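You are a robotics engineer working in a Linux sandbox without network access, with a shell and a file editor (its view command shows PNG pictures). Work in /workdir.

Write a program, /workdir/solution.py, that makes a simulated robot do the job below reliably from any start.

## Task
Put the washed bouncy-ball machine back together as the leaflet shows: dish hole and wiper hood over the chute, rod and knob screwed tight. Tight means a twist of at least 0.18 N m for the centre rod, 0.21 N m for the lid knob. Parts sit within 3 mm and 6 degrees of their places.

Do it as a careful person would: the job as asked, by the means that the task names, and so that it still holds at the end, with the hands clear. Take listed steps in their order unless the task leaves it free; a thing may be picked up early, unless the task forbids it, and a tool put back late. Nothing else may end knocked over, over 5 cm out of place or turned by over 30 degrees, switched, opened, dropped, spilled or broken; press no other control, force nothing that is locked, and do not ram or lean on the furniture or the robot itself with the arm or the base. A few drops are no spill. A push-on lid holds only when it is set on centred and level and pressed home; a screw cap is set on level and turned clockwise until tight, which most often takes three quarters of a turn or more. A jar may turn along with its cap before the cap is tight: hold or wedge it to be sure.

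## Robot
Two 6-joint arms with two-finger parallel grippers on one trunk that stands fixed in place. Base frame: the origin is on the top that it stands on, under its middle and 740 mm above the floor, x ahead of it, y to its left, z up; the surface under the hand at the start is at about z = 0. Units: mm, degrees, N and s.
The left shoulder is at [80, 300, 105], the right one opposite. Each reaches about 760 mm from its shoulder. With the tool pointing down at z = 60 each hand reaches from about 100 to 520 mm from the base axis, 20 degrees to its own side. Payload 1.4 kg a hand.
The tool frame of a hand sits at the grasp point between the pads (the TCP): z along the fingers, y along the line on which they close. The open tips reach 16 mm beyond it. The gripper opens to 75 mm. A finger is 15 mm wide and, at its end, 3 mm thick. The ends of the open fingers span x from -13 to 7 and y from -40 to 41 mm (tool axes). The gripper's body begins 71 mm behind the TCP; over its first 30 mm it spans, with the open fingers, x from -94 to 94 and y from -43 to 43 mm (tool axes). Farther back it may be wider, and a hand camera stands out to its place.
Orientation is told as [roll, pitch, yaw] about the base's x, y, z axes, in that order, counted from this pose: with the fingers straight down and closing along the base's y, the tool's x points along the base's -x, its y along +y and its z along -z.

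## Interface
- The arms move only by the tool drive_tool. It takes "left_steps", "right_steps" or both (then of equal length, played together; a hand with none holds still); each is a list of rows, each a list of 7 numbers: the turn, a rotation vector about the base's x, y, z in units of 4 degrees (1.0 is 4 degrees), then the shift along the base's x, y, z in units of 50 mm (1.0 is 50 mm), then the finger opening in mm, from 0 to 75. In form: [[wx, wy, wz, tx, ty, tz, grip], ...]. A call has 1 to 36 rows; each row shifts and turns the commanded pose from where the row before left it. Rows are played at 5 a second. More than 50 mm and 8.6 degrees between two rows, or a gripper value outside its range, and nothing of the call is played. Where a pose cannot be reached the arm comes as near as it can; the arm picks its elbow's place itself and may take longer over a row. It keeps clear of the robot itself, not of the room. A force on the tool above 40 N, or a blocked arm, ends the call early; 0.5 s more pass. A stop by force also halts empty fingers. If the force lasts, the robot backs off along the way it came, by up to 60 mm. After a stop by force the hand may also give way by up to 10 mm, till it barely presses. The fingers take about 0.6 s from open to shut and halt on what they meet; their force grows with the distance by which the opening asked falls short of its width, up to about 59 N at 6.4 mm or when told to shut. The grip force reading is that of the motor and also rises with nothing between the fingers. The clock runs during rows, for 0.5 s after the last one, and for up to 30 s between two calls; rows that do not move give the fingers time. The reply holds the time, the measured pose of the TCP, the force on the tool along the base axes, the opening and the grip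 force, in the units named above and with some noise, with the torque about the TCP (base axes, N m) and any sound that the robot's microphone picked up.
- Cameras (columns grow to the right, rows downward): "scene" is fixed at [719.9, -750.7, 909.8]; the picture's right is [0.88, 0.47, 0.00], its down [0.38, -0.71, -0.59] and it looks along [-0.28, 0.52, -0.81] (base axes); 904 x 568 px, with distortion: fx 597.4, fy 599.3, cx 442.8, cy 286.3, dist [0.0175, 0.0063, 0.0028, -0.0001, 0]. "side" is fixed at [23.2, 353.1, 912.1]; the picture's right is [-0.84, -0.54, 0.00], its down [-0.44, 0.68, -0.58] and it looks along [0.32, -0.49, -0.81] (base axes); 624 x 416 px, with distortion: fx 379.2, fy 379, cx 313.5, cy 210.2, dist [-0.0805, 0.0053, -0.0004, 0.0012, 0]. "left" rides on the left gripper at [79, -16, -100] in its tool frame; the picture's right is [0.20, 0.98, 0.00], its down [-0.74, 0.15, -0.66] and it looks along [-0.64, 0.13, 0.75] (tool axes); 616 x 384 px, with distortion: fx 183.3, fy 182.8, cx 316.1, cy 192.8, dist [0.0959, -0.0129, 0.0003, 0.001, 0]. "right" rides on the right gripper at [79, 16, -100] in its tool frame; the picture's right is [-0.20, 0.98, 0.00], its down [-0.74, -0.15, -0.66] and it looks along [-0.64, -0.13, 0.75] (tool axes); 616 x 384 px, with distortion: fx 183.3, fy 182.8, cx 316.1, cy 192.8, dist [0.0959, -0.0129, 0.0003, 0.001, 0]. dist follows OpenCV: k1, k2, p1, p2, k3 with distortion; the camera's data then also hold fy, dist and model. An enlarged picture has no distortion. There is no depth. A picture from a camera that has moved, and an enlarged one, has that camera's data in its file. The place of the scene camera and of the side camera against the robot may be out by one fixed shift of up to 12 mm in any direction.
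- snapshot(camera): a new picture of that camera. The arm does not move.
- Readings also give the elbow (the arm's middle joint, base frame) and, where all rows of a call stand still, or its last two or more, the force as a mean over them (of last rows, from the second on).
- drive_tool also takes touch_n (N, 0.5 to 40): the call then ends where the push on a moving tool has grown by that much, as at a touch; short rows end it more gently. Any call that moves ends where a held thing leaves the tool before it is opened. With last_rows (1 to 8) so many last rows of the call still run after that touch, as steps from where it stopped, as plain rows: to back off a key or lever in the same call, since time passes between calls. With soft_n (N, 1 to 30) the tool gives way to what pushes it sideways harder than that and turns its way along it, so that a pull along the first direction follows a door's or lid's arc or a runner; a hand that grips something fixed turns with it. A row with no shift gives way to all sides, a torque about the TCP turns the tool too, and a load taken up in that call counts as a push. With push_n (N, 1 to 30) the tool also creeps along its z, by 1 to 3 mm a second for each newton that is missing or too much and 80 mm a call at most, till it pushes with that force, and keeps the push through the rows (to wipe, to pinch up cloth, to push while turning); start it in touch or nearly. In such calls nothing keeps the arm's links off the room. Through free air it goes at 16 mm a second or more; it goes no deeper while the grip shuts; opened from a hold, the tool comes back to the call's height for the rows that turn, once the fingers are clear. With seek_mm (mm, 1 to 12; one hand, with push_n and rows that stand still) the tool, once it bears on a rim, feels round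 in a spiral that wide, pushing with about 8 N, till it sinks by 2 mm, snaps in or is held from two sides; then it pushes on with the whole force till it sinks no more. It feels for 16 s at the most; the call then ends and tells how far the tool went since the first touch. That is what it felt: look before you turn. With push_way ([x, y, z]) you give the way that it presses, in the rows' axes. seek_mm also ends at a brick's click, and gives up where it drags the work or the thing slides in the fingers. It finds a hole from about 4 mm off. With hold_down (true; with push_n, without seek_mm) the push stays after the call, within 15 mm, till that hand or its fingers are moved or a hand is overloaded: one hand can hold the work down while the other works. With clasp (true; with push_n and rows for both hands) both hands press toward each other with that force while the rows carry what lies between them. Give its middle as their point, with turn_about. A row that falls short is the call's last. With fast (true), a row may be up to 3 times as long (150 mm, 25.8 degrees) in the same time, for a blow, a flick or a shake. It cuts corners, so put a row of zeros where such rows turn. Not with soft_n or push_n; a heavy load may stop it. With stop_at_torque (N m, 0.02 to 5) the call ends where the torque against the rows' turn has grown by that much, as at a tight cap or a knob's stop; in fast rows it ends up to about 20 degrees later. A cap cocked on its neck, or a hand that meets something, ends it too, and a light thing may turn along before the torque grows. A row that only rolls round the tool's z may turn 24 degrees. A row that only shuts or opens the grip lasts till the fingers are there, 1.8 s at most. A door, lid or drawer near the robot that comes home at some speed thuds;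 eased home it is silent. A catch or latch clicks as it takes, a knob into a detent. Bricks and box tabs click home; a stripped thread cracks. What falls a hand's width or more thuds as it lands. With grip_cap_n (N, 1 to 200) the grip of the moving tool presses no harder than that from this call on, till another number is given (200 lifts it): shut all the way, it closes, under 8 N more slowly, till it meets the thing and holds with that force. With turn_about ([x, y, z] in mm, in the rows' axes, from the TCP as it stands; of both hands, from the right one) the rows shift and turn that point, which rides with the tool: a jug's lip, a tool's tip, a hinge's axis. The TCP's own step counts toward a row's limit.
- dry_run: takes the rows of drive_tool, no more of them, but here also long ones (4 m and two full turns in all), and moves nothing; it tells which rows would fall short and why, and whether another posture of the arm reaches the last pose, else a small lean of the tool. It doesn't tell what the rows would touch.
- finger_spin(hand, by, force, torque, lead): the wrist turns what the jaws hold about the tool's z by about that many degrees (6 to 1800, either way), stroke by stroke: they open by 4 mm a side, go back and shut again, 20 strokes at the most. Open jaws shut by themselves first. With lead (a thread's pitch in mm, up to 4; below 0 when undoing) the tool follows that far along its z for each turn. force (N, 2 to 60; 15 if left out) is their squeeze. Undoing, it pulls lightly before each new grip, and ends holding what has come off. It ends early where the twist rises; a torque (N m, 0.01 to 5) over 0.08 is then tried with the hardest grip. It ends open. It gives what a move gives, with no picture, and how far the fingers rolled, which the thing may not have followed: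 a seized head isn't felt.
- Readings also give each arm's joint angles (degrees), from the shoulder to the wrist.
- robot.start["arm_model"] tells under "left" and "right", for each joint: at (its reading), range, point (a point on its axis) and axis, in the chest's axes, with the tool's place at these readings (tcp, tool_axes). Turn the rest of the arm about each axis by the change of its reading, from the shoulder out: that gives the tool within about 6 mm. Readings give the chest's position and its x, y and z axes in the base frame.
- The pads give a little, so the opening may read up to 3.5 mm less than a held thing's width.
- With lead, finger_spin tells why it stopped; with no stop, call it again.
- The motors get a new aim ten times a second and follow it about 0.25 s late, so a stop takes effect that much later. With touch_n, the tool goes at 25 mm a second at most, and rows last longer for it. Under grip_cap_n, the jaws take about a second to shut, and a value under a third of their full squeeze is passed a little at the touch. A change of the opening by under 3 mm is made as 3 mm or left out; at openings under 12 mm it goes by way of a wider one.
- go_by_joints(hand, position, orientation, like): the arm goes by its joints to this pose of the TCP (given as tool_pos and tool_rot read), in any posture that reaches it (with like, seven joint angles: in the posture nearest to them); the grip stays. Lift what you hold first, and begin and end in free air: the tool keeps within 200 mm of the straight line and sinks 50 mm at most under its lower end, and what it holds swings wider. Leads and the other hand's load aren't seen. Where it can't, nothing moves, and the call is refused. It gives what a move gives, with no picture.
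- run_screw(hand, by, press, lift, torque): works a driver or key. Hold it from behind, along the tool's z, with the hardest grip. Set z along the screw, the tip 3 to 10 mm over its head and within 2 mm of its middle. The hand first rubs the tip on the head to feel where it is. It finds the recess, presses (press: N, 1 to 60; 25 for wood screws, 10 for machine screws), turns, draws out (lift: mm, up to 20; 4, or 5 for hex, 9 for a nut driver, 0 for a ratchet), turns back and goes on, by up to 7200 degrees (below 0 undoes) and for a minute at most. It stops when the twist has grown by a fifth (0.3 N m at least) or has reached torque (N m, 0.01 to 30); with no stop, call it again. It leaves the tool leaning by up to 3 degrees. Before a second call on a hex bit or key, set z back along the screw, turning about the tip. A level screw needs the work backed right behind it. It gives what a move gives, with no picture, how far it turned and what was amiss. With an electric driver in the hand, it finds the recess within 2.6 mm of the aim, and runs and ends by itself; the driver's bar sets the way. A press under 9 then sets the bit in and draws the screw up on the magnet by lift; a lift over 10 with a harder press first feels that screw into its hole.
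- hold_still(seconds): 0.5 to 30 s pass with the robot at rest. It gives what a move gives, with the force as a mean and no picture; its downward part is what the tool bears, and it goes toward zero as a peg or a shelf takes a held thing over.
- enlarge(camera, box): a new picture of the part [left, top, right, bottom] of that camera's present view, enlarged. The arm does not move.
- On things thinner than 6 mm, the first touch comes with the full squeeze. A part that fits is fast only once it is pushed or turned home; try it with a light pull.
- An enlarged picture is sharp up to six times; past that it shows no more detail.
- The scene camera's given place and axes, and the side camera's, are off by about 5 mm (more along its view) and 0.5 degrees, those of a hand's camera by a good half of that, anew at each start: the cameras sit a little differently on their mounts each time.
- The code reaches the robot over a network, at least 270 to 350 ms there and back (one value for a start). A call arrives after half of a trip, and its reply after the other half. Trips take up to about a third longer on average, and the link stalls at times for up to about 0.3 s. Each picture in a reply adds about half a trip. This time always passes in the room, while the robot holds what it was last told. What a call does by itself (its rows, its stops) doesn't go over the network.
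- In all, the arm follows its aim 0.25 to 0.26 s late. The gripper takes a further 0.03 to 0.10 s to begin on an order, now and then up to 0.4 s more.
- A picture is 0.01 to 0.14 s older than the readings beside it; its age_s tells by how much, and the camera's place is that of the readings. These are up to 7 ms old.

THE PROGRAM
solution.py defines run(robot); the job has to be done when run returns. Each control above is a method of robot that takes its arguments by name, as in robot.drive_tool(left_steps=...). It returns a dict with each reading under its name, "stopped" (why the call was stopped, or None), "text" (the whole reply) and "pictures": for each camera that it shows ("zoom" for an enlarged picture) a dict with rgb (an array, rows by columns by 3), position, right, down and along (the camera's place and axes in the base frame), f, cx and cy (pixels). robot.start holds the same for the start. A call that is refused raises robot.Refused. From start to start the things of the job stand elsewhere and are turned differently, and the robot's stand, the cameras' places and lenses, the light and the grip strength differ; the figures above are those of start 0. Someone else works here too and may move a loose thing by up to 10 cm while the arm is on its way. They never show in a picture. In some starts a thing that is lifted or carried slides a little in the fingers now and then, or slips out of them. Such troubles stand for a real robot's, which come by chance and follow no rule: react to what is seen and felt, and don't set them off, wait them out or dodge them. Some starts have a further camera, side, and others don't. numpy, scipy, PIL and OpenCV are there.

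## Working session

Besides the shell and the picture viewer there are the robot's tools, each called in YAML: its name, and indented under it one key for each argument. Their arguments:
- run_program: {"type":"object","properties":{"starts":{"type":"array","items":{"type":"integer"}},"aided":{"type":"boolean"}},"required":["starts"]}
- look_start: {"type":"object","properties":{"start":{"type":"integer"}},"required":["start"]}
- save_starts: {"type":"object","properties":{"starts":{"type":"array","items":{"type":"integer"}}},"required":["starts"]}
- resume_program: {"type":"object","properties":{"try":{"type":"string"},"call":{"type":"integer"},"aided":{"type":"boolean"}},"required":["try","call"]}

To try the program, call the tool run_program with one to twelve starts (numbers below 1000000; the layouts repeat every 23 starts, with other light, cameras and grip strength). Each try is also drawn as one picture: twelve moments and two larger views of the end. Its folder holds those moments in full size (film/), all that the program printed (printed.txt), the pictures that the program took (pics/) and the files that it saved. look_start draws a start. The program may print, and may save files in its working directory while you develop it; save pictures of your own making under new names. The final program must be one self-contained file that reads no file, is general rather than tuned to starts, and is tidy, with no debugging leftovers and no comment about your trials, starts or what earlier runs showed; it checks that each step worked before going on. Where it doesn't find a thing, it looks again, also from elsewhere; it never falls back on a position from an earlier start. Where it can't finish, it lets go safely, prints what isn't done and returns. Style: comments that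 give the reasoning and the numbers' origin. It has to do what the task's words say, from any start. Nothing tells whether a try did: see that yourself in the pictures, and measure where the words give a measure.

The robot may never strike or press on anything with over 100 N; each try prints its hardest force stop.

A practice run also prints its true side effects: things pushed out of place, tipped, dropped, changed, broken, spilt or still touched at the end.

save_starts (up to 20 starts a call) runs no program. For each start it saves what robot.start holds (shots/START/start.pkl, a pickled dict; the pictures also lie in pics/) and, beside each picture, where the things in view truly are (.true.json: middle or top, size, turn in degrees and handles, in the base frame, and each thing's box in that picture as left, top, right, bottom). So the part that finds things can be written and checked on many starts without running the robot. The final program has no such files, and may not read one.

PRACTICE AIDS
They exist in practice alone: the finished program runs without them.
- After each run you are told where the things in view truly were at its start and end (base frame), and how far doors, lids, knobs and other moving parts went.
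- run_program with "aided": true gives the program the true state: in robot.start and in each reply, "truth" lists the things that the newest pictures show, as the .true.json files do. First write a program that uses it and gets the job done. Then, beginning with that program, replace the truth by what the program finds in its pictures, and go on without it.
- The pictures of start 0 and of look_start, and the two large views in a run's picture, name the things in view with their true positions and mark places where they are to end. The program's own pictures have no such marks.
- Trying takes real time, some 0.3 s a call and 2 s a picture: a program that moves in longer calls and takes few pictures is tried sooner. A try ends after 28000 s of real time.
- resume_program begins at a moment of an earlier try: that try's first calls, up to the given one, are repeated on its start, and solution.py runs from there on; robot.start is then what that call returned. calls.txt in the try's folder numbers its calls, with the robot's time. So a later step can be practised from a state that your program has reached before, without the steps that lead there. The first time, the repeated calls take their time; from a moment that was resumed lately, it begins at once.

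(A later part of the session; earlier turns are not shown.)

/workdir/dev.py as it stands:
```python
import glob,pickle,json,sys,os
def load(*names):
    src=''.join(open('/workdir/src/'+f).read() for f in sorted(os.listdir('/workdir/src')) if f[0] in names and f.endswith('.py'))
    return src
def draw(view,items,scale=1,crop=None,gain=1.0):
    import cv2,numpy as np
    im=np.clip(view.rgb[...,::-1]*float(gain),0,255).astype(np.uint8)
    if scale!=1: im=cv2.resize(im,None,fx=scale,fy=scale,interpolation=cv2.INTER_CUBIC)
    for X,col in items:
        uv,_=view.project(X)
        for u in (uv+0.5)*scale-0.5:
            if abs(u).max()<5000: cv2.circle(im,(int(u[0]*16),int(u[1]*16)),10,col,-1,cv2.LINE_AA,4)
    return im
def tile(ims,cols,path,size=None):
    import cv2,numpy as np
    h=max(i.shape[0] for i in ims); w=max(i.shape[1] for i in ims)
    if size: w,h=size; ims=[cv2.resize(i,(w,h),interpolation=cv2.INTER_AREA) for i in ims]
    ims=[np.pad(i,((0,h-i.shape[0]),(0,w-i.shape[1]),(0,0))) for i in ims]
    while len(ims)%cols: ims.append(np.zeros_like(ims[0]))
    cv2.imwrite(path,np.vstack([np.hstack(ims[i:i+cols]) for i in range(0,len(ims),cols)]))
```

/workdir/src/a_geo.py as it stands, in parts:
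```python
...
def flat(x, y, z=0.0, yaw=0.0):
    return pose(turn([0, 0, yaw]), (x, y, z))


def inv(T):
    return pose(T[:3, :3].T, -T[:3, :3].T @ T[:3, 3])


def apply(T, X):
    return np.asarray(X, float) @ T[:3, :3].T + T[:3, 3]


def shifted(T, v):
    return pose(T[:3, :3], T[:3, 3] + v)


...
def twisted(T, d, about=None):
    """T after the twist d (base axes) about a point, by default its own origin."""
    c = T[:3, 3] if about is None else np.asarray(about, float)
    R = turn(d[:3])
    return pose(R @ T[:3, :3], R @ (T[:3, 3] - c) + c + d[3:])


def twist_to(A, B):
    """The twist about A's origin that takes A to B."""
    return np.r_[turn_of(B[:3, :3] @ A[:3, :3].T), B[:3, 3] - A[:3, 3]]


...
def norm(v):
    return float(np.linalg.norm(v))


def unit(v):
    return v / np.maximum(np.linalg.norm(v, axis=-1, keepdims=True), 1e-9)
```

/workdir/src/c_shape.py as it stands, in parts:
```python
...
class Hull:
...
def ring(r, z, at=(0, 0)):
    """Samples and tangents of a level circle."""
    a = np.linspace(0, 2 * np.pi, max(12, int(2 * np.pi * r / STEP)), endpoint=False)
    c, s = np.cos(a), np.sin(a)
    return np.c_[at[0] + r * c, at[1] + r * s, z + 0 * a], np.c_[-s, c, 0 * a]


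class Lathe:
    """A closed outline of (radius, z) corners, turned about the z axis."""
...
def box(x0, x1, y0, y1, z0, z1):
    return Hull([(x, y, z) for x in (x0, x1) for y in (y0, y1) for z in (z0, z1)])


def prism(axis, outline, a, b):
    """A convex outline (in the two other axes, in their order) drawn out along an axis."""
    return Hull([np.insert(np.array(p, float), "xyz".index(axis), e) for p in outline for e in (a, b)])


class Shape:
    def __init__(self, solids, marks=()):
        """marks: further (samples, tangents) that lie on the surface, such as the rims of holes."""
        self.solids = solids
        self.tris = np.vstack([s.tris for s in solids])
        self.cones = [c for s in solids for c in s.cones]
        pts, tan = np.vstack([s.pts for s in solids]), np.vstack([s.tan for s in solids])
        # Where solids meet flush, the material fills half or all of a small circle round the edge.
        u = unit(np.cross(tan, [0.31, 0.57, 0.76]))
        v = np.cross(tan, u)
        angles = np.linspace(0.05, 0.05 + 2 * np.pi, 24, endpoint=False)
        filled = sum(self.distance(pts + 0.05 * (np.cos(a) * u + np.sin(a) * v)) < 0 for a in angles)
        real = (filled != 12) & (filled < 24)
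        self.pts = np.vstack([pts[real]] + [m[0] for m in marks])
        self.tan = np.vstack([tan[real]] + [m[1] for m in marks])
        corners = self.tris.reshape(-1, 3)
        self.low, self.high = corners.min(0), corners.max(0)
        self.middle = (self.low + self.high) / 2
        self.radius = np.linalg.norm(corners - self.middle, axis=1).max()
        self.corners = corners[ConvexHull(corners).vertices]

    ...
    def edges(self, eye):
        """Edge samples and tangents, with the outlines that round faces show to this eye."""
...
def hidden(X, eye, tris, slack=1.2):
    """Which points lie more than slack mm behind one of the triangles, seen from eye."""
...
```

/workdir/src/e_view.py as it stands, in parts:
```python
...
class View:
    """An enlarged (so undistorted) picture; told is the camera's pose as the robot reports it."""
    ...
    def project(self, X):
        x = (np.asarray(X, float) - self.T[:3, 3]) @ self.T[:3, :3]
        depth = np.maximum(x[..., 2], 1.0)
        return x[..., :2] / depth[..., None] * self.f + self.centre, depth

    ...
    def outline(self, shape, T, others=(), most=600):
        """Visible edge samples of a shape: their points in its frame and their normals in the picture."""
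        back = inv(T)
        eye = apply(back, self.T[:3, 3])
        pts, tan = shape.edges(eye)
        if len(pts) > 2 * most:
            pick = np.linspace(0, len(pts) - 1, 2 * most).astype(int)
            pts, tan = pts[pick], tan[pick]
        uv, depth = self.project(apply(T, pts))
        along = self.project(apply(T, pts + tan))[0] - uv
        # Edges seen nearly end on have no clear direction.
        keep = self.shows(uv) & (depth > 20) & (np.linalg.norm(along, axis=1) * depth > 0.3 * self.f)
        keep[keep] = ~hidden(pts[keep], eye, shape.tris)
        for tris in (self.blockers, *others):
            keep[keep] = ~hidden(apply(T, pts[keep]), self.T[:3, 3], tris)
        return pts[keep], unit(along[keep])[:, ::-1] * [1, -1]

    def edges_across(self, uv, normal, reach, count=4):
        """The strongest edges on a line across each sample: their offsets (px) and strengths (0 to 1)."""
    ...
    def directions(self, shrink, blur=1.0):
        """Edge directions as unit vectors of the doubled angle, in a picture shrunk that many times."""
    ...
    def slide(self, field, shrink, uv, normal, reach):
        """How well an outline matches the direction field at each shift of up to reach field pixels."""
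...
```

```bash
cd /workdir; cat > src/f_fit.py <<'EOF'


# ---------------------------------------------------------------- fitting shapes to pictures

def spread(tilt, yaw, xy, z):
    """Covariance of a twist, from standard deviations in degrees and mm."""
    return np.diag(np.square([tilt, tilt, yaw, xy, xy, z]))


def lever(d):
    """Maps a twist about a point to the same motion about that point plus d."""
    A = np.eye(6)
    A[3:, :3] = np.radians(np.cross(np.eye(3), d)).T
    return A


class Sight:
    """One thing in one picture: the model's edge samples and the picture's edges near them."""

    def __init__(self, view, camera, thing, shape):
        self.view, self.camera, self.thing, self.shape = view, camera, thing, shape
        self.pts = np.zeros((0, 3))
        self.match = 0.0

    def search(self, T, reach, others):
        self.pts, self.normal = self.view.outline(self.shape, T, others)
        if len(self.pts) < 12:
            self.pts = self.pts[:0]
            return
        self.uv, depth = self.view.project(apply(T, self.pts))
        self.px = self.view.f / np.median(depth)
        self.offsets, self.strength = self.view.edges_across(self.uv, self.normal, int(reach * self.px) + 3)

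    def rows(self, T, width):
        """Weighted misses and their change with a twist of the thing. width: tolerance in mm."""
        view = self.view
        X = apply(T, self.pts)
        uv, depth = view.project(X)
        miss = self.offsets - ((uv - self.uv) * self.normal).sum(1)[:, None]
        near = self.strength * np.exp(-0.5 * (miss / max(width * self.px, 0.9)) ** 2)
        total = near.sum(1)
        miss = (near * miss).sum(1) / (total + 1e-9)
        self.weight = total / (total + 0.15)
        self.match = float(near.max(1).mean())
        g = np.c_[self.normal * view.f, -(self.normal * (uv - view.centre)).sum(1)] / depth[:, None] @ view.T[:3, :3].T
        J = np.c_[np.radians(np.cross(X - T[:3, 3], g)), g]
        # Errors of the model and of the edges run along whole edges, so many samples count as few.
        sigma = np.hypot(max(0.12, 0.4 * width) * self.px, 0.35) * np.sqrt(max(1.0, len(X) / 60))
        scale = np.sqrt(self.weight) / sigma
        return J * scale[:, None], miss * scale


class Fit:
    """Poses of cameras and things, found together from pictures and from what is known beforehand."""

    def __init__(self):
        self.poses, self.ties, self.sights, self.shapes = {}, [], [], {}

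    def add(self, name, T, cov=None, shape=None):
        self.poses[name] = T
        if shape is not None:
            self.shapes[name] = shape
        if cov is not None:
            self.tie(name, None, T, cov)

    def tie(self, name, other, T, cov):
        """name lies at T in the frame of other (or of the base), give or take cov."""
        self.ties.append((name, other, T, np.linalg.inv(np.linalg.cholesky(cov))))

    def see(self, view, camera, things):
        self.sights += [Sight(view, camera, thing, self.shapes[thing]) for thing in things]

    def search(self, reach):
        tris = {name: apply(self.poses[name], shape.tris) for name, shape in self.shapes.items() if not shape.clear}
        for s in self.sights:
            s.view.T = self.poses[s.camera]
            toward = lambda n: apply(self.poses[n], self.shapes[n].middle) - s.view.T[:3, 3]
            size = lambda n: np.arcsin(min(1.0, self.shapes[n].radius / norm(toward(n))))
            others = [tris[n] for n in tris if n != s.thing and
                      unit(toward(n)) @ unit(toward(s.thing)) > np.cos(size(n) + size(s.thing))]
            s.search(self.poses[s.thing], reach, others)

    def equations(self, width):
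        self.at = {name: slice(6 * i, 6 * i + 6) for i, name in enumerate(self.poses)}
        n = 6 * len(self.at)
        H, b = np.eye(n) * 1e-9, np.zeros(n)

        def put(J, miss, name, other):
            blocks = [(self.at[name], J)]
            if other is not None:
                blocks.append((self.at[other], -J @ lever(self.poses[name][:3, 3] - self.poses[other][:3, 3])))
            for i, Ji in blocks:
                b[i] += Ji.T @ miss
                for j, Jj in blocks:
                    H[i, j] += Ji.T @ Jj

        self.strain = 0.0
        for name, other, T, W in self.ties:
            miss = W @ twist_to(self.poses[name], T if other is None else self.poses[other] @ T)
            self.strain += miss @ miss
            put(W, miss, name, other)
        for s in self.sights:
            s.view.T = self.poses[s.camera]
            if len(s.pts):
                put(*s.rows(self.poses[s.thing], width), s.thing, s.camera)
        return H, b

    def solve(self, start=2.5):
        """Pulls the models onto the pictures' edges, from about start mm off."""
        for widths in ((start, start, 0.7 * start, 0.5 * start), (0.4 * start, 0.6, 0.45, 0.3, 0.3, 0.25, 0.25)):
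            self.search(2.5 * widths[0])
            for width in widths:
                H, b = self.equations(width)
                step = np.linalg.solve(H, b)
                for name, i in self.at.items():
                    self.poses[name] = twisted(self.poses[name], step[i])
        self.covariance = np.linalg.inv(self.equations(0.25)[0])
        return self

    def cov(self, name, other=None):
        """Covariance of a pose, or of a pose as seen from another."""
        J = np.zeros((6, len(self.covariance)))
        J[:, self.at[name]] = np.eye(6)
        if other is not None:
            J[:, self.at[other]] = -lever(self.poses[name][:3, 3] - self.poses[other][:3, 3])
        return J @ self.covariance @ J.T

    def match(self, thing, camera=None):
        """The share of a thing's visible edges that the pictures bear out."""
        seen = [s for s in self.sights if s.thing == thing and camera in (None, s.camera)]
        return sum(s.match * len(s.pts) for s in seen) / max(1, sum(len(s.pts) for s in seen))
EOF
python3 - <<'EOF'
import re
s=open('/workdir/src/c_shape.py').read()
s=s.replace("def __init__(self, solids, marks=()):","def __init__(self, solids, marks=(), clear=False):")
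s=s.replace("self.solids = solids\n","self.solids, self.clear = solids, clear\n")
open('/workdir/src/c_shape.py','w').write(s)
s=open('/workdir/src/e_view.py').read()
s=s.replace("        keep[keep] = ~hidden(pts[keep], eye, shape.tris)\n","        if not shape.clear:\n            keep[keep] = ~hidden(pts[keep], eye, shape.tris)\n")
open('/workdir/src/e_view.py','w').write(s)
EOF
cat > calib0.py <<'EOF'
import dev,glob,pickle
exec(dev.load(*'abcef'))
np.set_printoptions(precision=2,suppress=True,linewidth=200)
NAMES={'machine foot':'foot','coin cup':'cup','ball chute':'chute','machine body':'body','coin mechanism':'mech','hopper dish':'dish','pocket wheel':'wheel','wiper plate':'wiper','clear globe':'globe','machine lid':'lid','centre rod':'rod','lid knob':'knob'}
S={'foot':Shape([box(-70,70,-78,78,0,12)]),'cup':Shape([box(-28,28,-14,14,0,36)]),'body':Shape([box(-56,56,-56,56,0,100)]),
   'wheel':Shape([Lathe([(0,0),(51,0),(51,12),(0,12)])]),'knob':Shape([Lathe([(0,0),(16,0),(16,20),(0,20)])])}
out={}
for f in sorted(glob.glob('runs/00[45]*/zooms.pkl')):
    Z=pickle.load(open(f,'rb')); st=f.split('/')[1]
    for cam in ('scene','side'):
        V={}
        for z in Z:
            if z[1]==cam: V[NAMES.get(z[0],z[0])]=(View(cam,z[3]),z[2])
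        F=Fit(); F.add(cam,next(iter(V.values()))[0].told,spread(.6,.6,9,9))
        # coarse shifts
        obs=[]
        for n in S:
            if n not in V: continue
            v,t=V[n]; T=flat(*t['centre'][:2],0,t['yaw'])
            pts,nr=v.outline(S[n],T)
            if len(pts)<20: continue
            uv,d=v.project(apply(T,pts)); px=v.f/d.mean(); sh=max(1,px*1.0)
            R=int(25*px/sh); sc=v.slide(v.directions(sh),sh,uv,nr,R)
            j,i=np.unravel_index(sc.argmax(),sc.shape)
            c=apply(T,S[n].middle)
            obs.append((n,v,c,v.project(c)[0]+np.array([i-R,j-R])*sh,px,sc.max()))
            F.add(n,T,spread(.02,.3,.3,.02),S[n]); F.see(v,cam,[n])
        from scipy.optimize import least_squares
        C0=F.poses[cam]
        def res(d):
            r=[]
            for n,v,c,u,px,s in obs:
                v.T=twisted(C0,d); r+=list((v.project(c)[0]-u)/px*min(1,s/0.4))
            return np.r_[r,d/[.6,.6,.6,9,9,9]]
        x=least_squares(res,np.zeros(6),loss='cauchy',f_scale=2).x
        F.poses[cam]=twisted(C0,x); F.solve(2)
        print(st,cam,twist_to(C0,F.poses[cam]),{n:round(F.match(n),2) for n in F.shapes})
        out[st,cam]=F.poses[cam]
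pickle.dump(out,open('cams0.pkl','wb'))
EOF
time python3 calib0.py
```

```text
004_start10 scene [  0.47  -0.02  -0.18  -4.71 -11.11   0.64] {'foot': 0.35, 'cup': 0.76, 'body': 0.79, 'wheel': 0.79, 'knob': 0.13}
004_start10 side [  0.63  -0.42  -0.15 -14.15 -11.92   4.23] {'foot': 0.77, 'cup': 0.83, 'body': 0.46, 'wheel': 0.78, 'knob': 0.33}
004_start14 scene [-0.11 -0.1  -0.   -2.38  1.94 -8.24] {'foot': 0.39, 'cup': 0.83, 'body': 0.78, 'wheel': 0.63, 'knob': 0.42}
004_start14 side [ 0.02 -0.07 -0.1   0.91  1.02  7.47] {'foot': 0.33, 'cup': 0.72, 'body': 0.82, 'wheel': 0.08, 'knob': 0.38}
004_start19 scene [-0.81 -0.17  0.23 -9.12 -3.22  4.1 ] {'foot': 0.64, 'cup': 0.8, 'body': 0.77, 'wheel': 0.58, 'knob': 0.35}
004_start19 side [-0.21 -0.25  0.2   1.32 -0.26  9.  ] {'foot': 0.69, 'cup': 0.88, 'body': 0.74, 'wheel': 0.81, 'knob': 0.33}
004_start22 scene [ 0.01  0.18 -0.17  1.23  9.52  5.85] {'foot': 0.87, 'cup': 0.74, 'body': 0.85, 'wheel': 0.79, 'knob': 0.41}
004_start22 side [ 0.12  0.06 -0.2  -3.05  7.96  4.75] {'foot': 0.69, 'cup': 0.91, 'body': 0.88, 'wheel': 0.47, 'knob': 0.5}
005_start13 scene [ 0.33  0.37 -0.2   3.65 -0.32 -7.4 ] {'foot': 0.52, 'cup': 0.88, 'body': 0.84, 'wheel': 0.49, 'knob': 0.35}
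005_start13 side [ -0.53  -0.21  -0.14 -10.09  -7.07  18.45] {'foot': 0.39, 'cup': 0.69, 'body': 0.81, 'wheel': 0.85, 'knob': 0.41}
005_start16 scene [-0.    0.19 -0.07 -9.41 -1.92 -5.41] {'foot': 0.33, 'cup': 0.01, 'body': 0.26, 'wheel': 0.83, 'knob': 0.39}
005_start16 side [ 0.4  -0.31  0.03 -2.59 -6.65 -0.89] {'foot': 0.67, 'cup': 0.91, 'body': 0.96, 'wheel': 0.9, 'knob': 0.5}
005_start17 scene [  0.06  -0.41   0.21  -4.42 -15.81  -3.33] {'foot': 0.24, 'cup': 0.84, 'body': 0.81, 'wheel': 0.72, 'knob': 0.29}
005_start17 side [-0.16  0.38 -0.07  3.   -8.31  2.45] {'foot': 0.41, 'cup': 0.2, 'body': 0.9, 'wheel': 0.74, 'knob': 0.36}
005_start5 scene [-0.11 -0.4  -0.23  1.72 -6.34 -4.62] {'foot': 0.67, 'cup': 0.72, 'body': 0.85, 'wheel': 0.66, 'knob': 0.21}
005_start5 side [ 0.15  0.11 -0.    8.98 -2.85  5.79] {'foot': 0.59, 'cup': 0.89, 'body': 0.81, 'wheel': 0.85, 'knob': 0.42}
005_start8 scene [ 0.64  0.22 -0.09 -7.35 -0.28 -7.7 ] {'foot': 0.7, 'cup': 0.02, 'body': 0.76, 'wheel': 0.71, 'knob': 0.25}
005_start8 side [ -0.07   0.29   0.53 -13.09   6.11  25.08] {'foot': 0.51, 'cup': 0.92, 'body': 0.47, 'wheel': 0.87, 'knob': 0.33}
real	0m3.142s
user	0m2.923s
sys	0m0.264s
```

```bash
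cd /workdir; cat > data0.py <<'EOF'
import dev,glob,pickle
exec(dev.load(*'abcef'))
np.set_printoptions(precision=2,suppress=True,linewidth=200)
NAMES={'machine foot':'foot','coin cup':'cup','ball chute':'chute','machine body':'body','coin mechanism':'mech','hopper dish':'dish','pocket wheel':'wheel','wiper plate':'wiper','clear globe':'globe','machine lid':'lid','centre rod':'rod','lid knob':'knob'}
cams=pickle.load(open('cams0.pkl','rb'))
D={}
for f in sorted(glob.glob('runs/00[45]*/zooms.pkl')):
    st=f.split('/')[1]; Z=pickle.load(open(f,'rb')); foot=[z[2] for z in Z if z[0]=='machine foot'][0]
    for z in Z:
        v=View(z[1],z[3]); v.T=cams[st,z[1]]; t=z[2] or foot
        v.reading=z[4] if len(z)>4 else None
        D.setdefault(NAMES.get(z[0],z[0]),[]).append((st,v,flat(*t['centre'][:2],0,t['yaw'])))
def ortho(v,T,axis,level,lim,px,gain=1,grid=10):
    (a0,a1),(b0,b1)=lim
    A,B=np.meshgrid(np.arange(a0,a1,1/px),np.arange(b1,b0,-1/px))
    X=np.insert(np.dstack([A,B]),'xyz'.index(axis),level,axis=2)
    uv,_=v.project(apply(T,X))
    im=np.clip(cv2.remap(v.rgb[...,::-1].copy(),uv.astype(np.float32),None,cv2.INTER_CUBIC)*float(gain),0,255).astype(np.uint8)
    o=im.copy()
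    for a in range(int(np.ceil(a0/grid))*grid,int(a1),grid):
        x=int(round((a-a0)*px)); cv2.line(o,(x,0),(x,o.shape[0]),(255,255,0),1)
    for b in range(int(np.ceil(b0/grid))*grid,int(b1),grid):
        y=int(round((b1-b)*px)); cv2.line(o,(0,y),(o.shape[1],y),(255,255,0),1)
    im=cv2.addWeighted(im,0.75,o,0.25,0)
    for a in range(int(np.ceil(a0/grid))*grid,int(a1),grid): cv2.putText(im,str(a),(int((a-a0)*px)-8,im.shape[0]-3),0,0.35,(0,255,255),1)
    for b in range(int(np.ceil(b0/grid))*grid,int(b1),grid): cv2.putText(im,str(b),(0,int((b1-b)*px)+3),0,0.35,(0,255,255),1)
    return im
def best(n,dirn,k=0):
    L=sorted(D[n],key=lambda e:-(unit(apply(inv(e[2]),e[1].T[:3,3]))@unit(np.array(dirn,float)))*np.sqrt(e[1].f/norm(e[1].T[:3,3]-e[2][:3,3])))
    return L[k][1:]
def get(n,st,cam='scene'): return [e[1:] for e in D[n] if e[0].endswith('start%d'%st) and e[1].camera==cam][0]
EOF
cat > /tmp/t.py <<'EOF'
exec(open('data0.py').read())
ims=[ortho(*get('foot',19),'z',17,((-80,80),(-85,85)),3.4,2.2),
 ortho(*get('wiper',19),'z',23,((-40,40),(-48,48)),6),ortho(*get('wiper',19),'z',13,((-40,40),(-48,48)),6),
 ortho(*get('mech',19),'z',54,((-40,40),(-35,35)),7),ortho(*get('dish',19),'z',38,((-68,68),(-68,68)),4),ortho(*get('dish',19),'z',8,((-68,68),(-68,68)),4)]
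dev.tile(ims,3,'view/a.png')
EOF
PYTHONPATH=. python3 /tmp/t.py
```

```text
Traceback (most recent call last):
  File "/tmp/t.py", line 1, in <module>
    exec(open('data0.py').read())
    ~~~~^^^^^^^^^^^^^^^^^^^^^^^^^
  File "<string>", line 2, in <module>
  File "<string>", line 3, in <module>
ModuleNotFoundError: No module named 'cv2'
```

View /workdir/view/a.png

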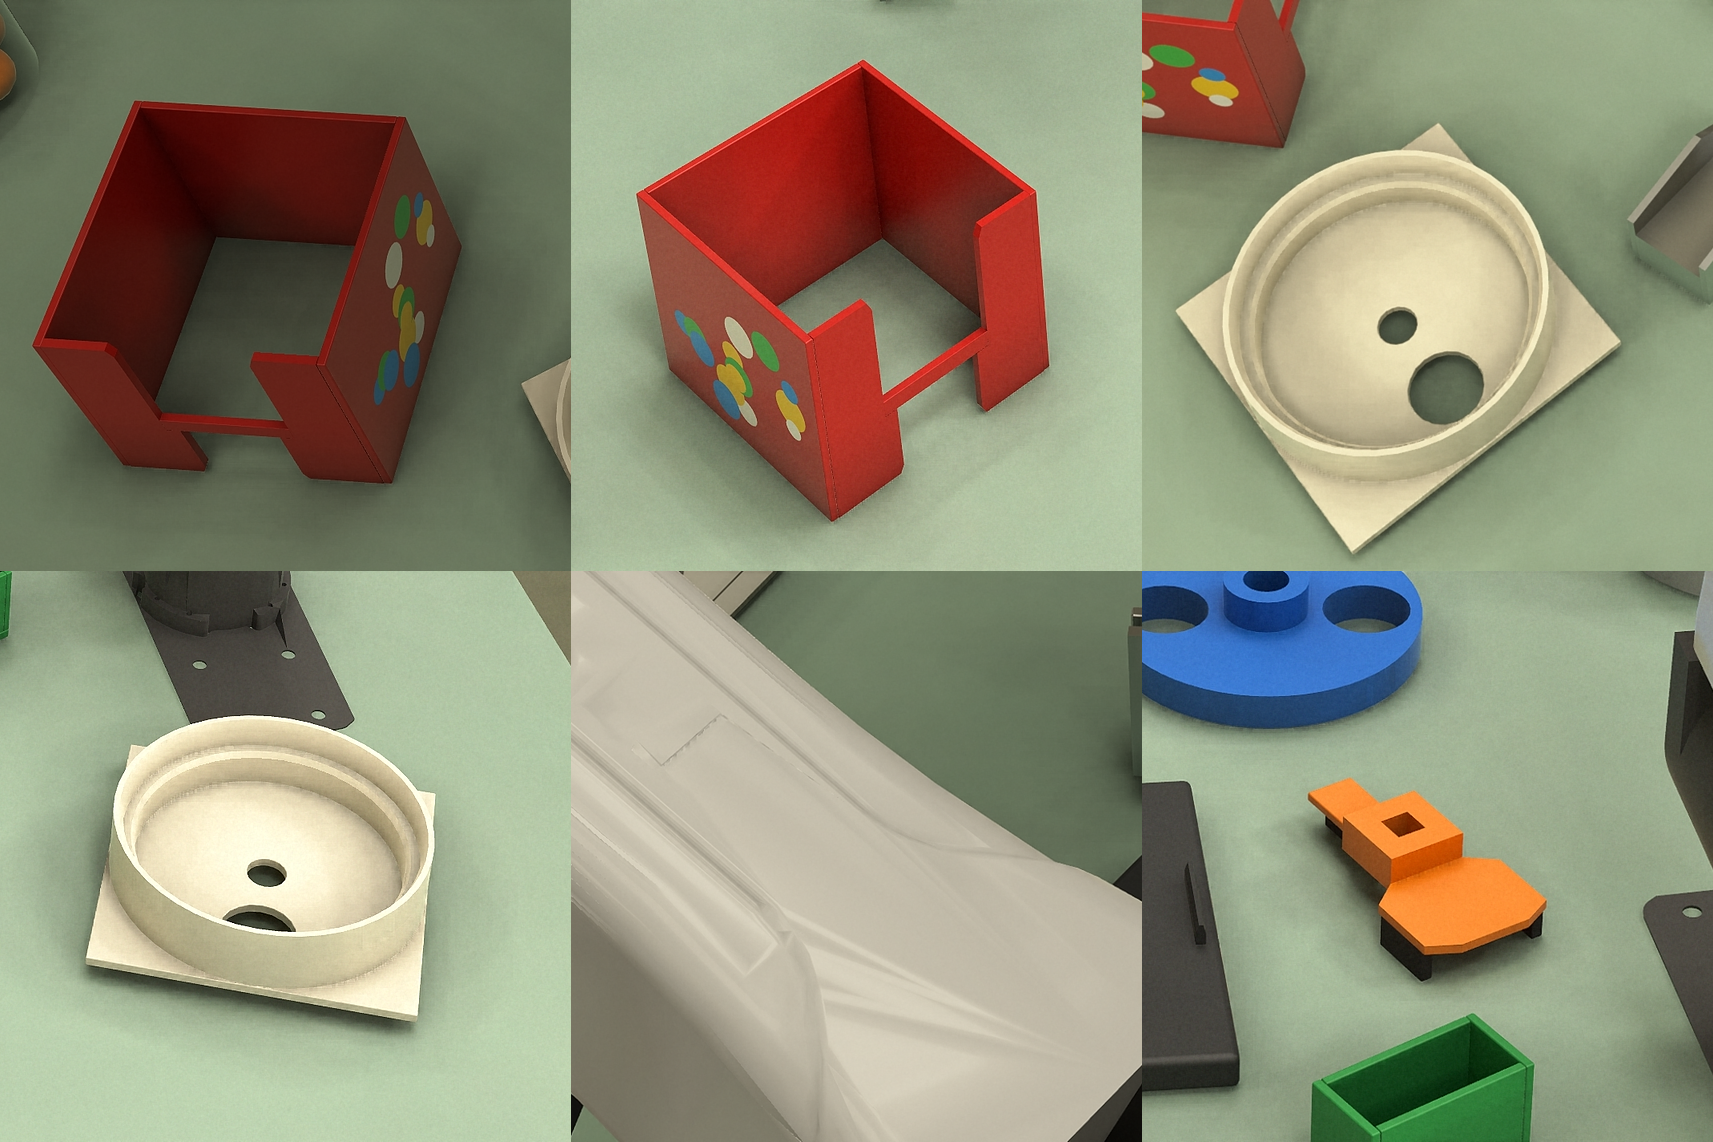

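```bash
cd /workdir; python3 - < /tmp/t.py && echo ok
```

```text
ok
```

View /workdir/view/a.png

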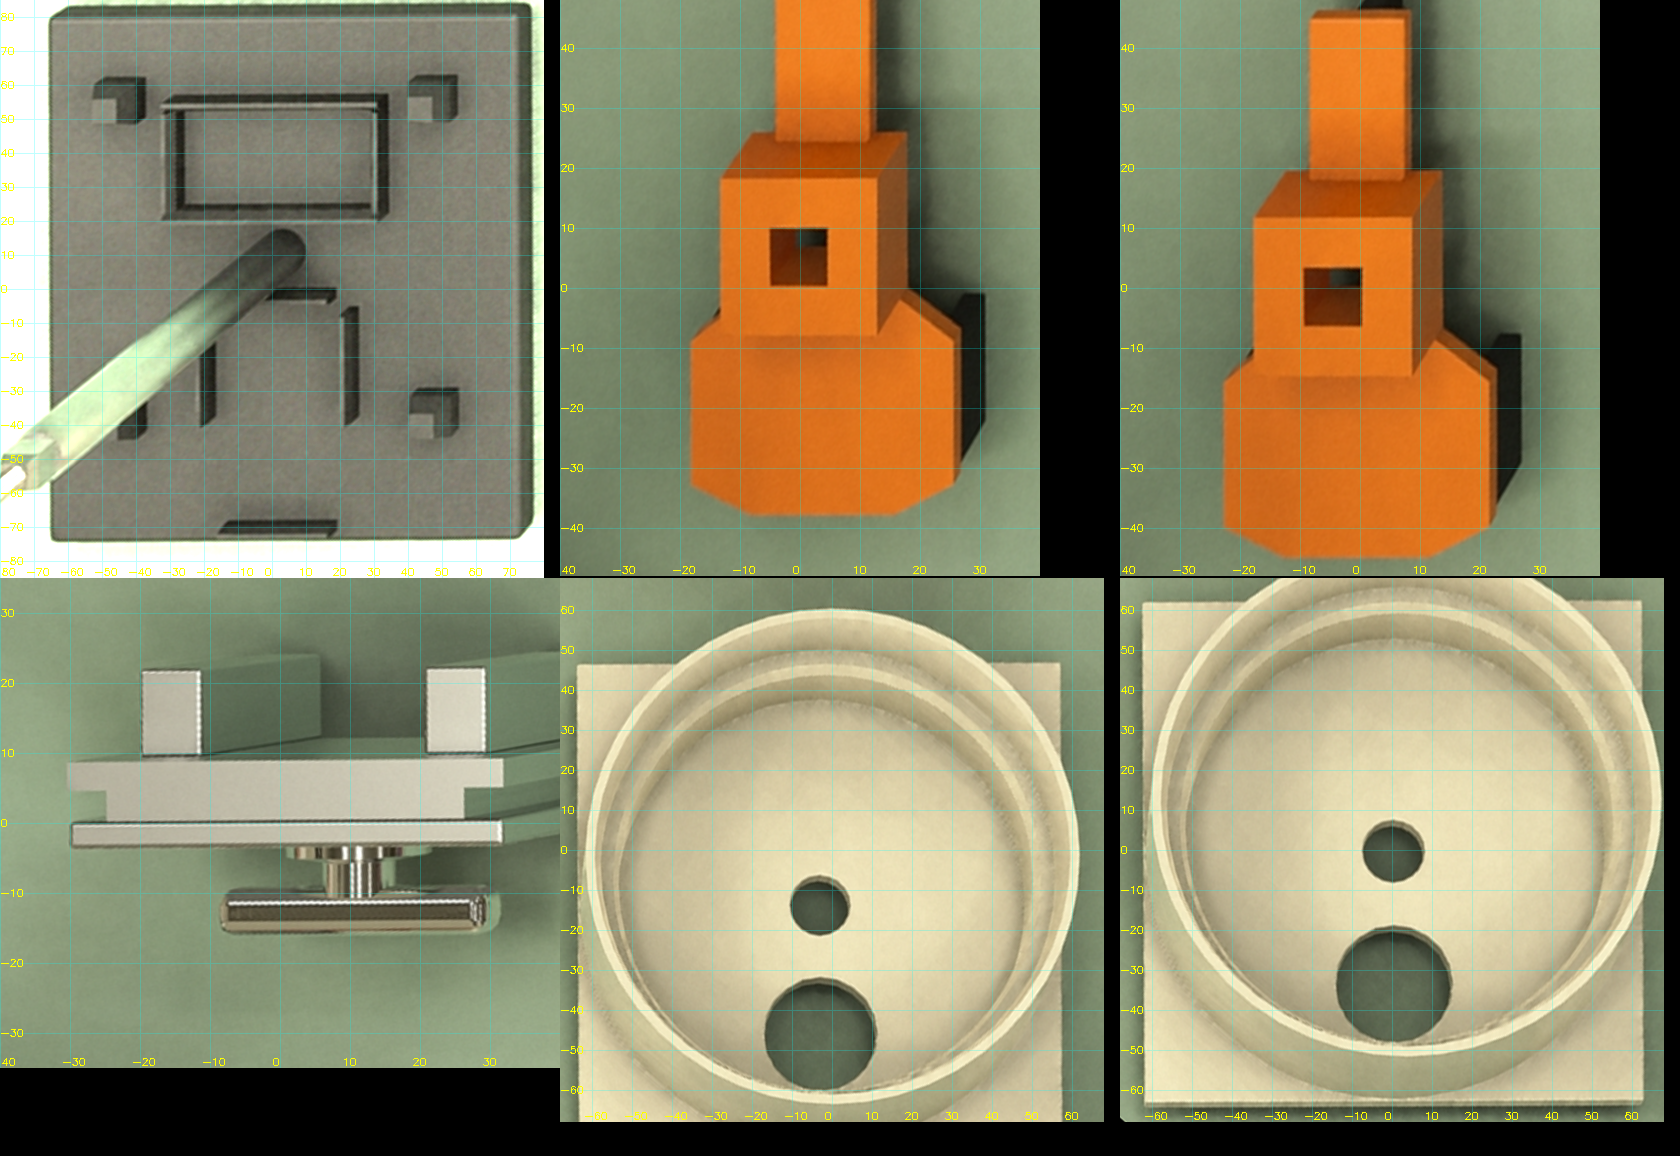

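```bash
cd /workdir; cat > /tmp/t.py <<'EOF'
exec(open('data0.py').read())
def face(v,T,at,lim,px,gain=1,grid=10):
    # vertical plane through at, facing the camera
    e=apply(inv(T),v.T[:3,3]); yaw=np.degrees(np.arctan2(e[1]-at[1],e[0]-at[0]))+90
    return ortho(v,T@flat(at[0],at[1],0,yaw),'y',0,lim,px,gain,grid)
v,T=best('chute',(1,0,0.6)); a=ortho(v,T,'x',19,((-38,38),(-5,45)),7)
v,T=best('mech',(-1,0,0.5)); b=ortho(v,T,'x',-31,((-28,28),(-5,60)),7)
v,T=best('mech',(0,-1,0.5)); c=ortho(v,T,'y',-4.7,((-38,38),(-5,60)),7)
v,T=best('body',(0,-1,0.6)); d=ortho(v,T,'y',-56,((-62,62),(-5,105)),4.2)
v,T=get('post',5); e=face(v,T,(0,8),((-15,15),(125,172)),10,grid=5)
v,T=get('rod',5); f=face(v,T,(0,0),((-18,18),(-10,122)),3.6)
v,T=get('lid',5); g=face(v,T,(0,0),((-65,65),(-20,50)),4)
v,T=best('foot',(1,0,0.5)); h=ortho(v,T,'x',53,((-80,80),(0,60)),3.4,2.5)
def hs(L): 
    H=max(i.shape[0] for i in L); return np.hstack([np.pad(i,((0,H-i.shape[0]),(0,0),(0,0))) for i in L])
def vs(L): 
    W=max(i.shape[1] for i in L); return np.vstack([np.pad(i,((0,0),(0,W-i.shape[1]),(0,0))) for i in L])
cv2.imwrite('view/a.png',vs([hs([a,b,c]),hs([d,e,f,vs([g,h])])]))
EOF
python3 - < /tmp/t.py && echo ok
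```

```text
ok
```

View /workdir/view/a.png

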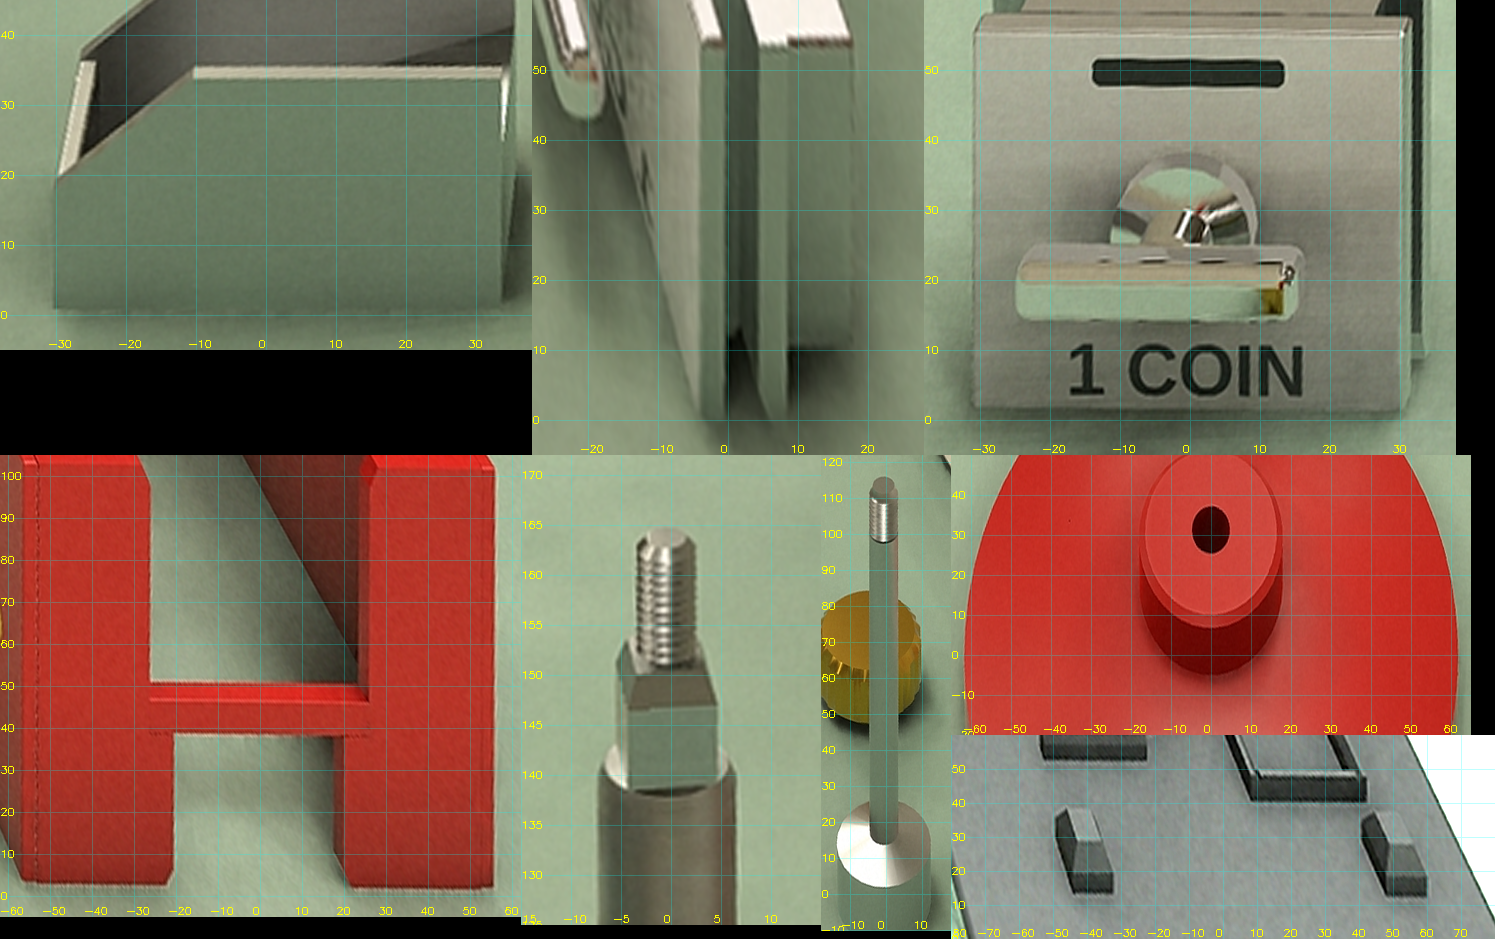

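```bash
cd /workdir; cat > dims.py <<'EOF'
exec(open('data0.py').read())
from scipy.spatial import cKDTree
from types import SimpleNamespace as NS
def both(f): return [f(1),f(-1)]
def m_foot(p):
    S=[Hull([(sx*(p.hx-c),y+k*c,z) for sx in(1,-1) for y,k in((p.y0,1),(p.y1,-1)) for z,c in((0,p.c),(p.c,0),(p.h-p.c,0),(p.h,p.c))])]
    for sx in(1,-1):
        for sy in(1,-1):
            S.append(Hull([(sx*a,sy*b,z) for z,e in((p.h,(p.p0,p.p1)),(p.pz,(p.p0,p.p1)),(p.pt,(p.q0,p.q1))) for a in e for b in e]))
    S+=both(lambda s:prism('y',[(s*p.fx,p.h),(s*p.fX,p.h),(s*p.fX,p.fh),(s*(p.fx+p.fc),p.fh),(s*p.fx,p.fz)],p.fy-p.fD,p.fy+p.fD))
    S+=both(lambda s:prism('x',[(p.fy+s*p.fd,p.h),(p.fy+s*p.fD,p.h),(p.fy+s*p.fD,p.fh),(p.fy+s*(p.fd+p.fc),p.fh),(p.fy+s*p.fd,p.fz)],-p.fX,p.fX))
    S+=both(lambda s:prism('y',[(s*p.rx,p.h),(s*p.rX,p.h),(s*p.rX,p.rh),(s*(p.rx+p.rc),p.rh),(s*p.rx,p.rz)],p.ry0,p.ry1))
    S+=[prism('x',[(p.b0,p.h),(p.b1,p.h),(p.b1,p.rh),(p.b0+p.rc,p.rh),(p.b0,p.rz)],-p.bx,p.bx),prism('x',[(p.s1,p.h),(p.s0,p.h),(p.s0,p.rh),(p.s1-p.rc,p.rh),(p.s1,p.rz)],-p.sx,p.sx)]
    return Shape(S+m_post(NS(**P['post'])).solids)
def m_post(p):
    return Shape([Lathe([(0,12),(p.r,12),(p.r,p.z0),(p.r1,p.z1),(0,p.z1)]),Hull([(a*w,b*w,z) for a in(1,-1) for b in(1,-1) for w,z in((p.w,p.z1),(p.w,p.z2),(p.w1,p.z3))]),Lathe([(0,p.z3),(p.s,p.z3),(p.s,p.z4),(p.s1,p.z5),(0,p.z5)])])
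def m_cup(p): return Shape(both(lambda s:box(s*p.x,s*(p.x-p.t),-p.y,p.y,0,p.h))+both(lambda s:box(-p.x,p.x,s*p.y,s*(p.y-p.t),0,p.h))+[box(-p.x,p.x,-p.y,p.y,0,3)])
def m_chute(p): return Shape(both(lambda s:prism('x',[(-p.y,0),(p.y,0),(p.y,p.h),(p.k,p.h),(-p.y,p.l)],s*p.x,s*(p.x-p.t)))+[prism('x',[(-p.y,0),(p.y,0),(p.y,p.f1),(-p.y,p.f0)],p.t-p.x,p.x-p.t),box(p.t-p.x,p.x-p.t,-p.y,p.lt-p.y,0,p.lh)])
def m_body(p):
    a,b=p.a,p.a-p.t
    S=both(lambda s:box(s*a,s*b,-a,a,0,p.h))+[box(-a,a,b,a,0,p.h),box(-30,30,-a,-b,p.z0,p.z1)]
    S+=both(lambda s:prism('y',[(s*a,p.z1),(s*p.s,p.z1),(s*p.s,p.sz),(s*p.s1,p.h),(s*a,p.h)],-a,-b))
    S+=both(lambda s:prism('y',[(s*a,p.z1),(s*p.d,p.z1),(s*p.d,p.dz),(s*p.d1,0),(s*a,0)],-a,-b))
    return Shape(S)
def m_mech(p):
    S=[box(-p.x,p.x,p.y0,p.y1,0,p.h),box(-p.w,p.w,p.y1,p.y2,p.wz,p.h),prism('x',[(p.y2+p.c,0),(p.y3,0),(p.y3,p.h),(p.y2,p.h),(p.y2,p.cz)],-p.x,p.x)]
    S+=both(lambda s:box(s*p.r0,s*p.r1,p.y3,p.y4,0,p.rh))+[box(-p.hx,p.hx,p.h0,p.h1,p.hz0,p.hz1)]
    S+=[prism('y',[(x,z) for x in(-p.kx,p.kx) for z in(p.k0,p.k1)],p.y0-0.06,p.y0)]
    return Shape(S)
def m_dish(p): return Shape([box(-p.a,p.a,-p.a,p.a,p.z0,p.z1),box(-52,52,-52,52,0,p.z0),Lathe([(p.r0,p.z1),(p.R,p.z1),(p.R,p.h),(p.r2,p.h),(p.r1,p.zc),(p.r1,p.zl),(p.r0,p.zl)])],[ring(p.c,p.z1),ring(p.hr,p.z1,(0,p.hy))])
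def m_wheel(p): return Shape([Lathe([(p.c,0),(p.R,0),(p.R,p.z),(p.r,p.z),(p.r,p.h),(p.c,p.h)])],[ring(p.hr,p.z,(p.hy*np.sin(a),p.hy*np.cos(a))) for a in np.radians([0,120,240])])
def m_wiper(p):
    S=both(lambda s:box(s*p.a,s*p.c,-p.a,p.a,p.z0,p.h))+both(lambda s:box(-p.a,p.a,s*p.a,s*p.c,p.z0,p.h))
    S+=[prism('z',[(s*x,y) for s in(1,-1) for x,y in((p.x0,p.y0),(p.x,p.y1),(p.x,p.y2),(p.x3,p.y3))],p.z0,p.z1),box(-p.t,p.t,p.a,p.ty,p.z0,p.z1)]
    S+=both(lambda s:box(s*p.b0,s*p.b1,p.by0,p.by1,0,p.z0))+[box(-p.e,p.e,p.e0,p.e1,0,p.z0)]
    return Shape(S)
def m_globe(p): return Shape([Lathe([(p.r,0),(p.R,0),(p.R,p.h),(p.r,p.h)])],clear=True)
def m_lid(p): return Shape([Lathe([(p.c,0),(p.R,0),(p.R,p.z0),(p.r,p.z1),(p.r,p.z2),(p.r1,p.h),(p.c,p.h)])])
def m_rod(p): return Shape([Lathe([(0,0),(p.R,0),(p.R,p.z0),(p.r,p.z1),(p.r,p.z2),(p.r1,p.h),(0,p.h)])])
def m_knob(p): return Shape([Lathe([(0,0),(p.R0,0),(p.R,p.z0),(p.R,p.z1),(p.R1,p.h),(0,p.h)])])
P=dict(post=dict(r=7,z0=138.5,r1=6.3,z1=140,w=4.5,z2=148,w1=3.3,z3=152,s=3,z4=162.5,s1=2,z5=164),
foot=dict(hx=70,y0=-86,y1=70,h=12,c=.7,p0=40,p1=52,pz=17,pt=24,q0=41,q1=48,fx=29,fX=32,fc=2,fh=18,fz=14,fy=29,fd=15,fD=18,rx=20,rX=23,rc=2,rh=17,rz=14,ry0=-47,ry1=-15,b0=-12,b1=-9,bx=14,s0=-80,s1=-77,sx=15),
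cup=dict(x=28,y=14,h=36,t=3),chute=dict(x=19,y=32,h=33,k=-12,l=18,t=3,f0=6,f1=24,lt=2.5,lh=18),
body=dict(a=56,t=3.5,h=100,z0=37,z1=45,s=26.5,sz=94,s1=29,d=21,dz=7,d1=24),
mech=dict(x=31,y0=-4.5,y1=-1,y2=3.7,y3=8,y4=20,h=54,w=25.5,wz=.5,c=2,cz=6,r0=16.3,r1=24.5,rh=44,hx=20,h0=-20,h1=-14,hz0=22,hz1=32,kx=14,k0=46,k1=50),
dish=dict(a=62,z0=5,z1=8,R=61,h=38,r2=58.7,r1=57.8,zc=33,zl=24,r0=53,c=7.7,hr=14.5,hy=-33),
wheel=dict(R=51,z=13,r=14,h=24.5,c=7.6,hr=14.5,hy=33),
wiper=dict(a=13,c=4.9,z0=11,h=23,z1=14,x0=13,y0=-13,x=22,y1=-20,y2=-44.5,x3=12,y3=-50,t=8,ty=39,b0=18,b1=22,by0=-42,by1=-20,e=3,e0=20,e1=36),
globe=dict(r=54,R=57,h=100),lid=dict(c=4.7,R=61.5,z0=8,z1=19,r=18,z2=30.5,r1=16.5,h=32),rod=dict(R=13,z0=14,z1=19,r=4,z2=112,r1=2.5,h=115),knob=dict(R0=15,R=15.8,z0=1.5,z1=17.5,R1=14.5,h=20))
if os.path.exists('dims.json'):
    for n,p in json.load(open('dims.json')).items(): P[n].update(p)
OFF={'foot':8,'post':8,'wiper':5.5}
def make(n,p=None): return globals()['m_'+n](NS(**(p or P[n])))
def place(n,v,T,S):
    T=T@flat(0,OFF.get(n,0)); F=Fit(); F.add('c',v.T,spread(1e-3,1e-3,1e-3,1e-3))
    if n=='wheel':
        pass
    pts,nr=v.outline(S,T)
    if len(pts)<20: return None
    uv,d=v.project(apply(T,pts)); px=v.f/d.mean(); sh=max(1,px*.5); R=int(4*px/sh)
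    sc=v.slide(v.directions(sh),sh,uv,nr,R); j,i=np.unravel_index(sc.argmax(),sc.shape)
    T=shifted(T,v.T[:3,:2]@np.array([i-R,j-R])*sh/px)
    F.add('o',T,spread(.15,.4,2,2),S); F.see(v,'c',['o']); F.solve(1.0)
    return F
def fit_dims(n,rounds=3,fixed=()):
    p0=dict(P[n]); keys=[k for k in p0 if k not in fixed]
    for it in range(rounds):
        S=make(n); S2=[make(n,{**P[n],k:P[n][k]+.03}) for k in keys]
        Fs=[F for F in (place(n,v,T,S) for st,v,T in D[n]) if F]; ms=np.array([F.match('o') for F in Fs])
        Fs=[F for F in Fs if F.match('o')>.72*ms.max()]
        data=[]
        for F in Fs:
            s=F.sights[0]; T=F.poses['o']; s.search(T,2.5,[]); eye=apply(inv(T),s.view.T[:3,3])
            a,ta=S.edges(eye); ta=ta[cKDTree(a).query(s.pts)[1]]; dP=[]
            for Sk in S2:
                b,tb=Sk.edges(eye); _,ii=cKDTree(b).query(s.pts,k=8)
                d=b[ii]-s.pts[:,None]; d-=tb[ii]*(d*tb[ii]).sum(-1,keepdims=True)
                c=np.linalg.norm(d,axis=-1)+5*(1-np.abs((tb[ii]*ta[:,None]).sum(-1)))
                d=d[np.arange(len(d)),c.argmin(1)]; d[c.min(1)>.1]=0; dP.append(d/.03)
            data.append((F,s,s.pts.copy(),np.stack(dP,-1)))
        x=np.zeros(len(keys)); cur=np.array([P[n][k]-p0[k] for k in keys])
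        for w in ((.8,.8,.6,.5,.4,.3,.3) if it<rounds-1 else (.4,.3,.25,.2,.2,.2)):
            H=np.eye(len(keys))/1.5**2; b=-(cur+x)/1.5**2; back=[]
            for F,s,pts,dP in data:
                T=F.poses['o']; s.pts=pts+dP@x; J,r=s.rows(T,w); Jd=np.einsum('ni,nik->nk',J[:,3:]@T[:3,:3],dP)
                W=F.ties[1][3]; A=J.T@J+W.T@W; g=J.T@r+W.T@W@twist_to(T,F.ties[1][2]); B=J.T@Jd; Ai=np.linalg.inv(A)
                H+=Jd.T@Jd-B.T@Ai@B; b+=Jd.T@r-B.T@Ai@g; back.append((Ai,g,B))
            dx=np.linalg.solve(H,b); x+=dx
            for (F,s,_,_),(Ai,g,B) in zip(data,back): F.poses['o']=twisted(F.poses['o'],Ai@(g-B@dx))
        for k,e in zip(keys,x): P[n][k]=round(P[n][k]+e,2)
    sd=np.sqrt(np.diag(np.linalg.inv(H)))
    print(n,len(Fs),'match %.2f'%np.mean([F.match('o') for F in Fs]),' '.join('%s=%.2f%s'%(k,P[n][k],'?' if e>.25 else '') for k,e in zip(keys,sd)))
    return Fs
EOF
cat > /tmp/t.py <<'EOF'
exec(open('dims.py').read())
FIX=dict(post=('z5',),foot=('h',),cup=(),chute=(),body=(),mech=('y4',),dish=('h',),wiper=('h',),lid=('h',),rod=('h',),knob=('h',))
ims=[]
for n in P:
    Fs=fit_dims(n,fixed=FIX.get(n,()))
    F=max(Fs,key=lambda F:F.match('o')*F.sights[0].px); s=F.sights[0]
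    im=dev.draw(s.view,[(apply(F.poses['o'],s.pts),(255,0,255))],gain=1.8 if n=='foot' else 1)
    uv=s.view.project(apply(F.poses['o'],s.pts))[0]; c=(uv.min(0)+uv.max(0))/2; h=np.ptp(uv,axis=0).max()*.55
    ims.append(cv2.warpAffine(im,np.float32([[220/h,0,220-c[0]*220/h],[0,220/h,220-c[1]*220/h]]),(440,440)))
json.dump(P,open('dims1.json','w'))
dev.tile(ims[1:],4,'view/a.png')
EOF
time python3 - < /tmp/t.py && echo ok
```

```text
Traceback (most recent call last):
  File "<stdin>", line 1, in <module>
  File "<string>", line 50, in <module>
NameError: name 'os' is not defined. Did you forget to import 'os'?

real	0m0.779s
user	0m0.689s
sys	0m0.277s
```

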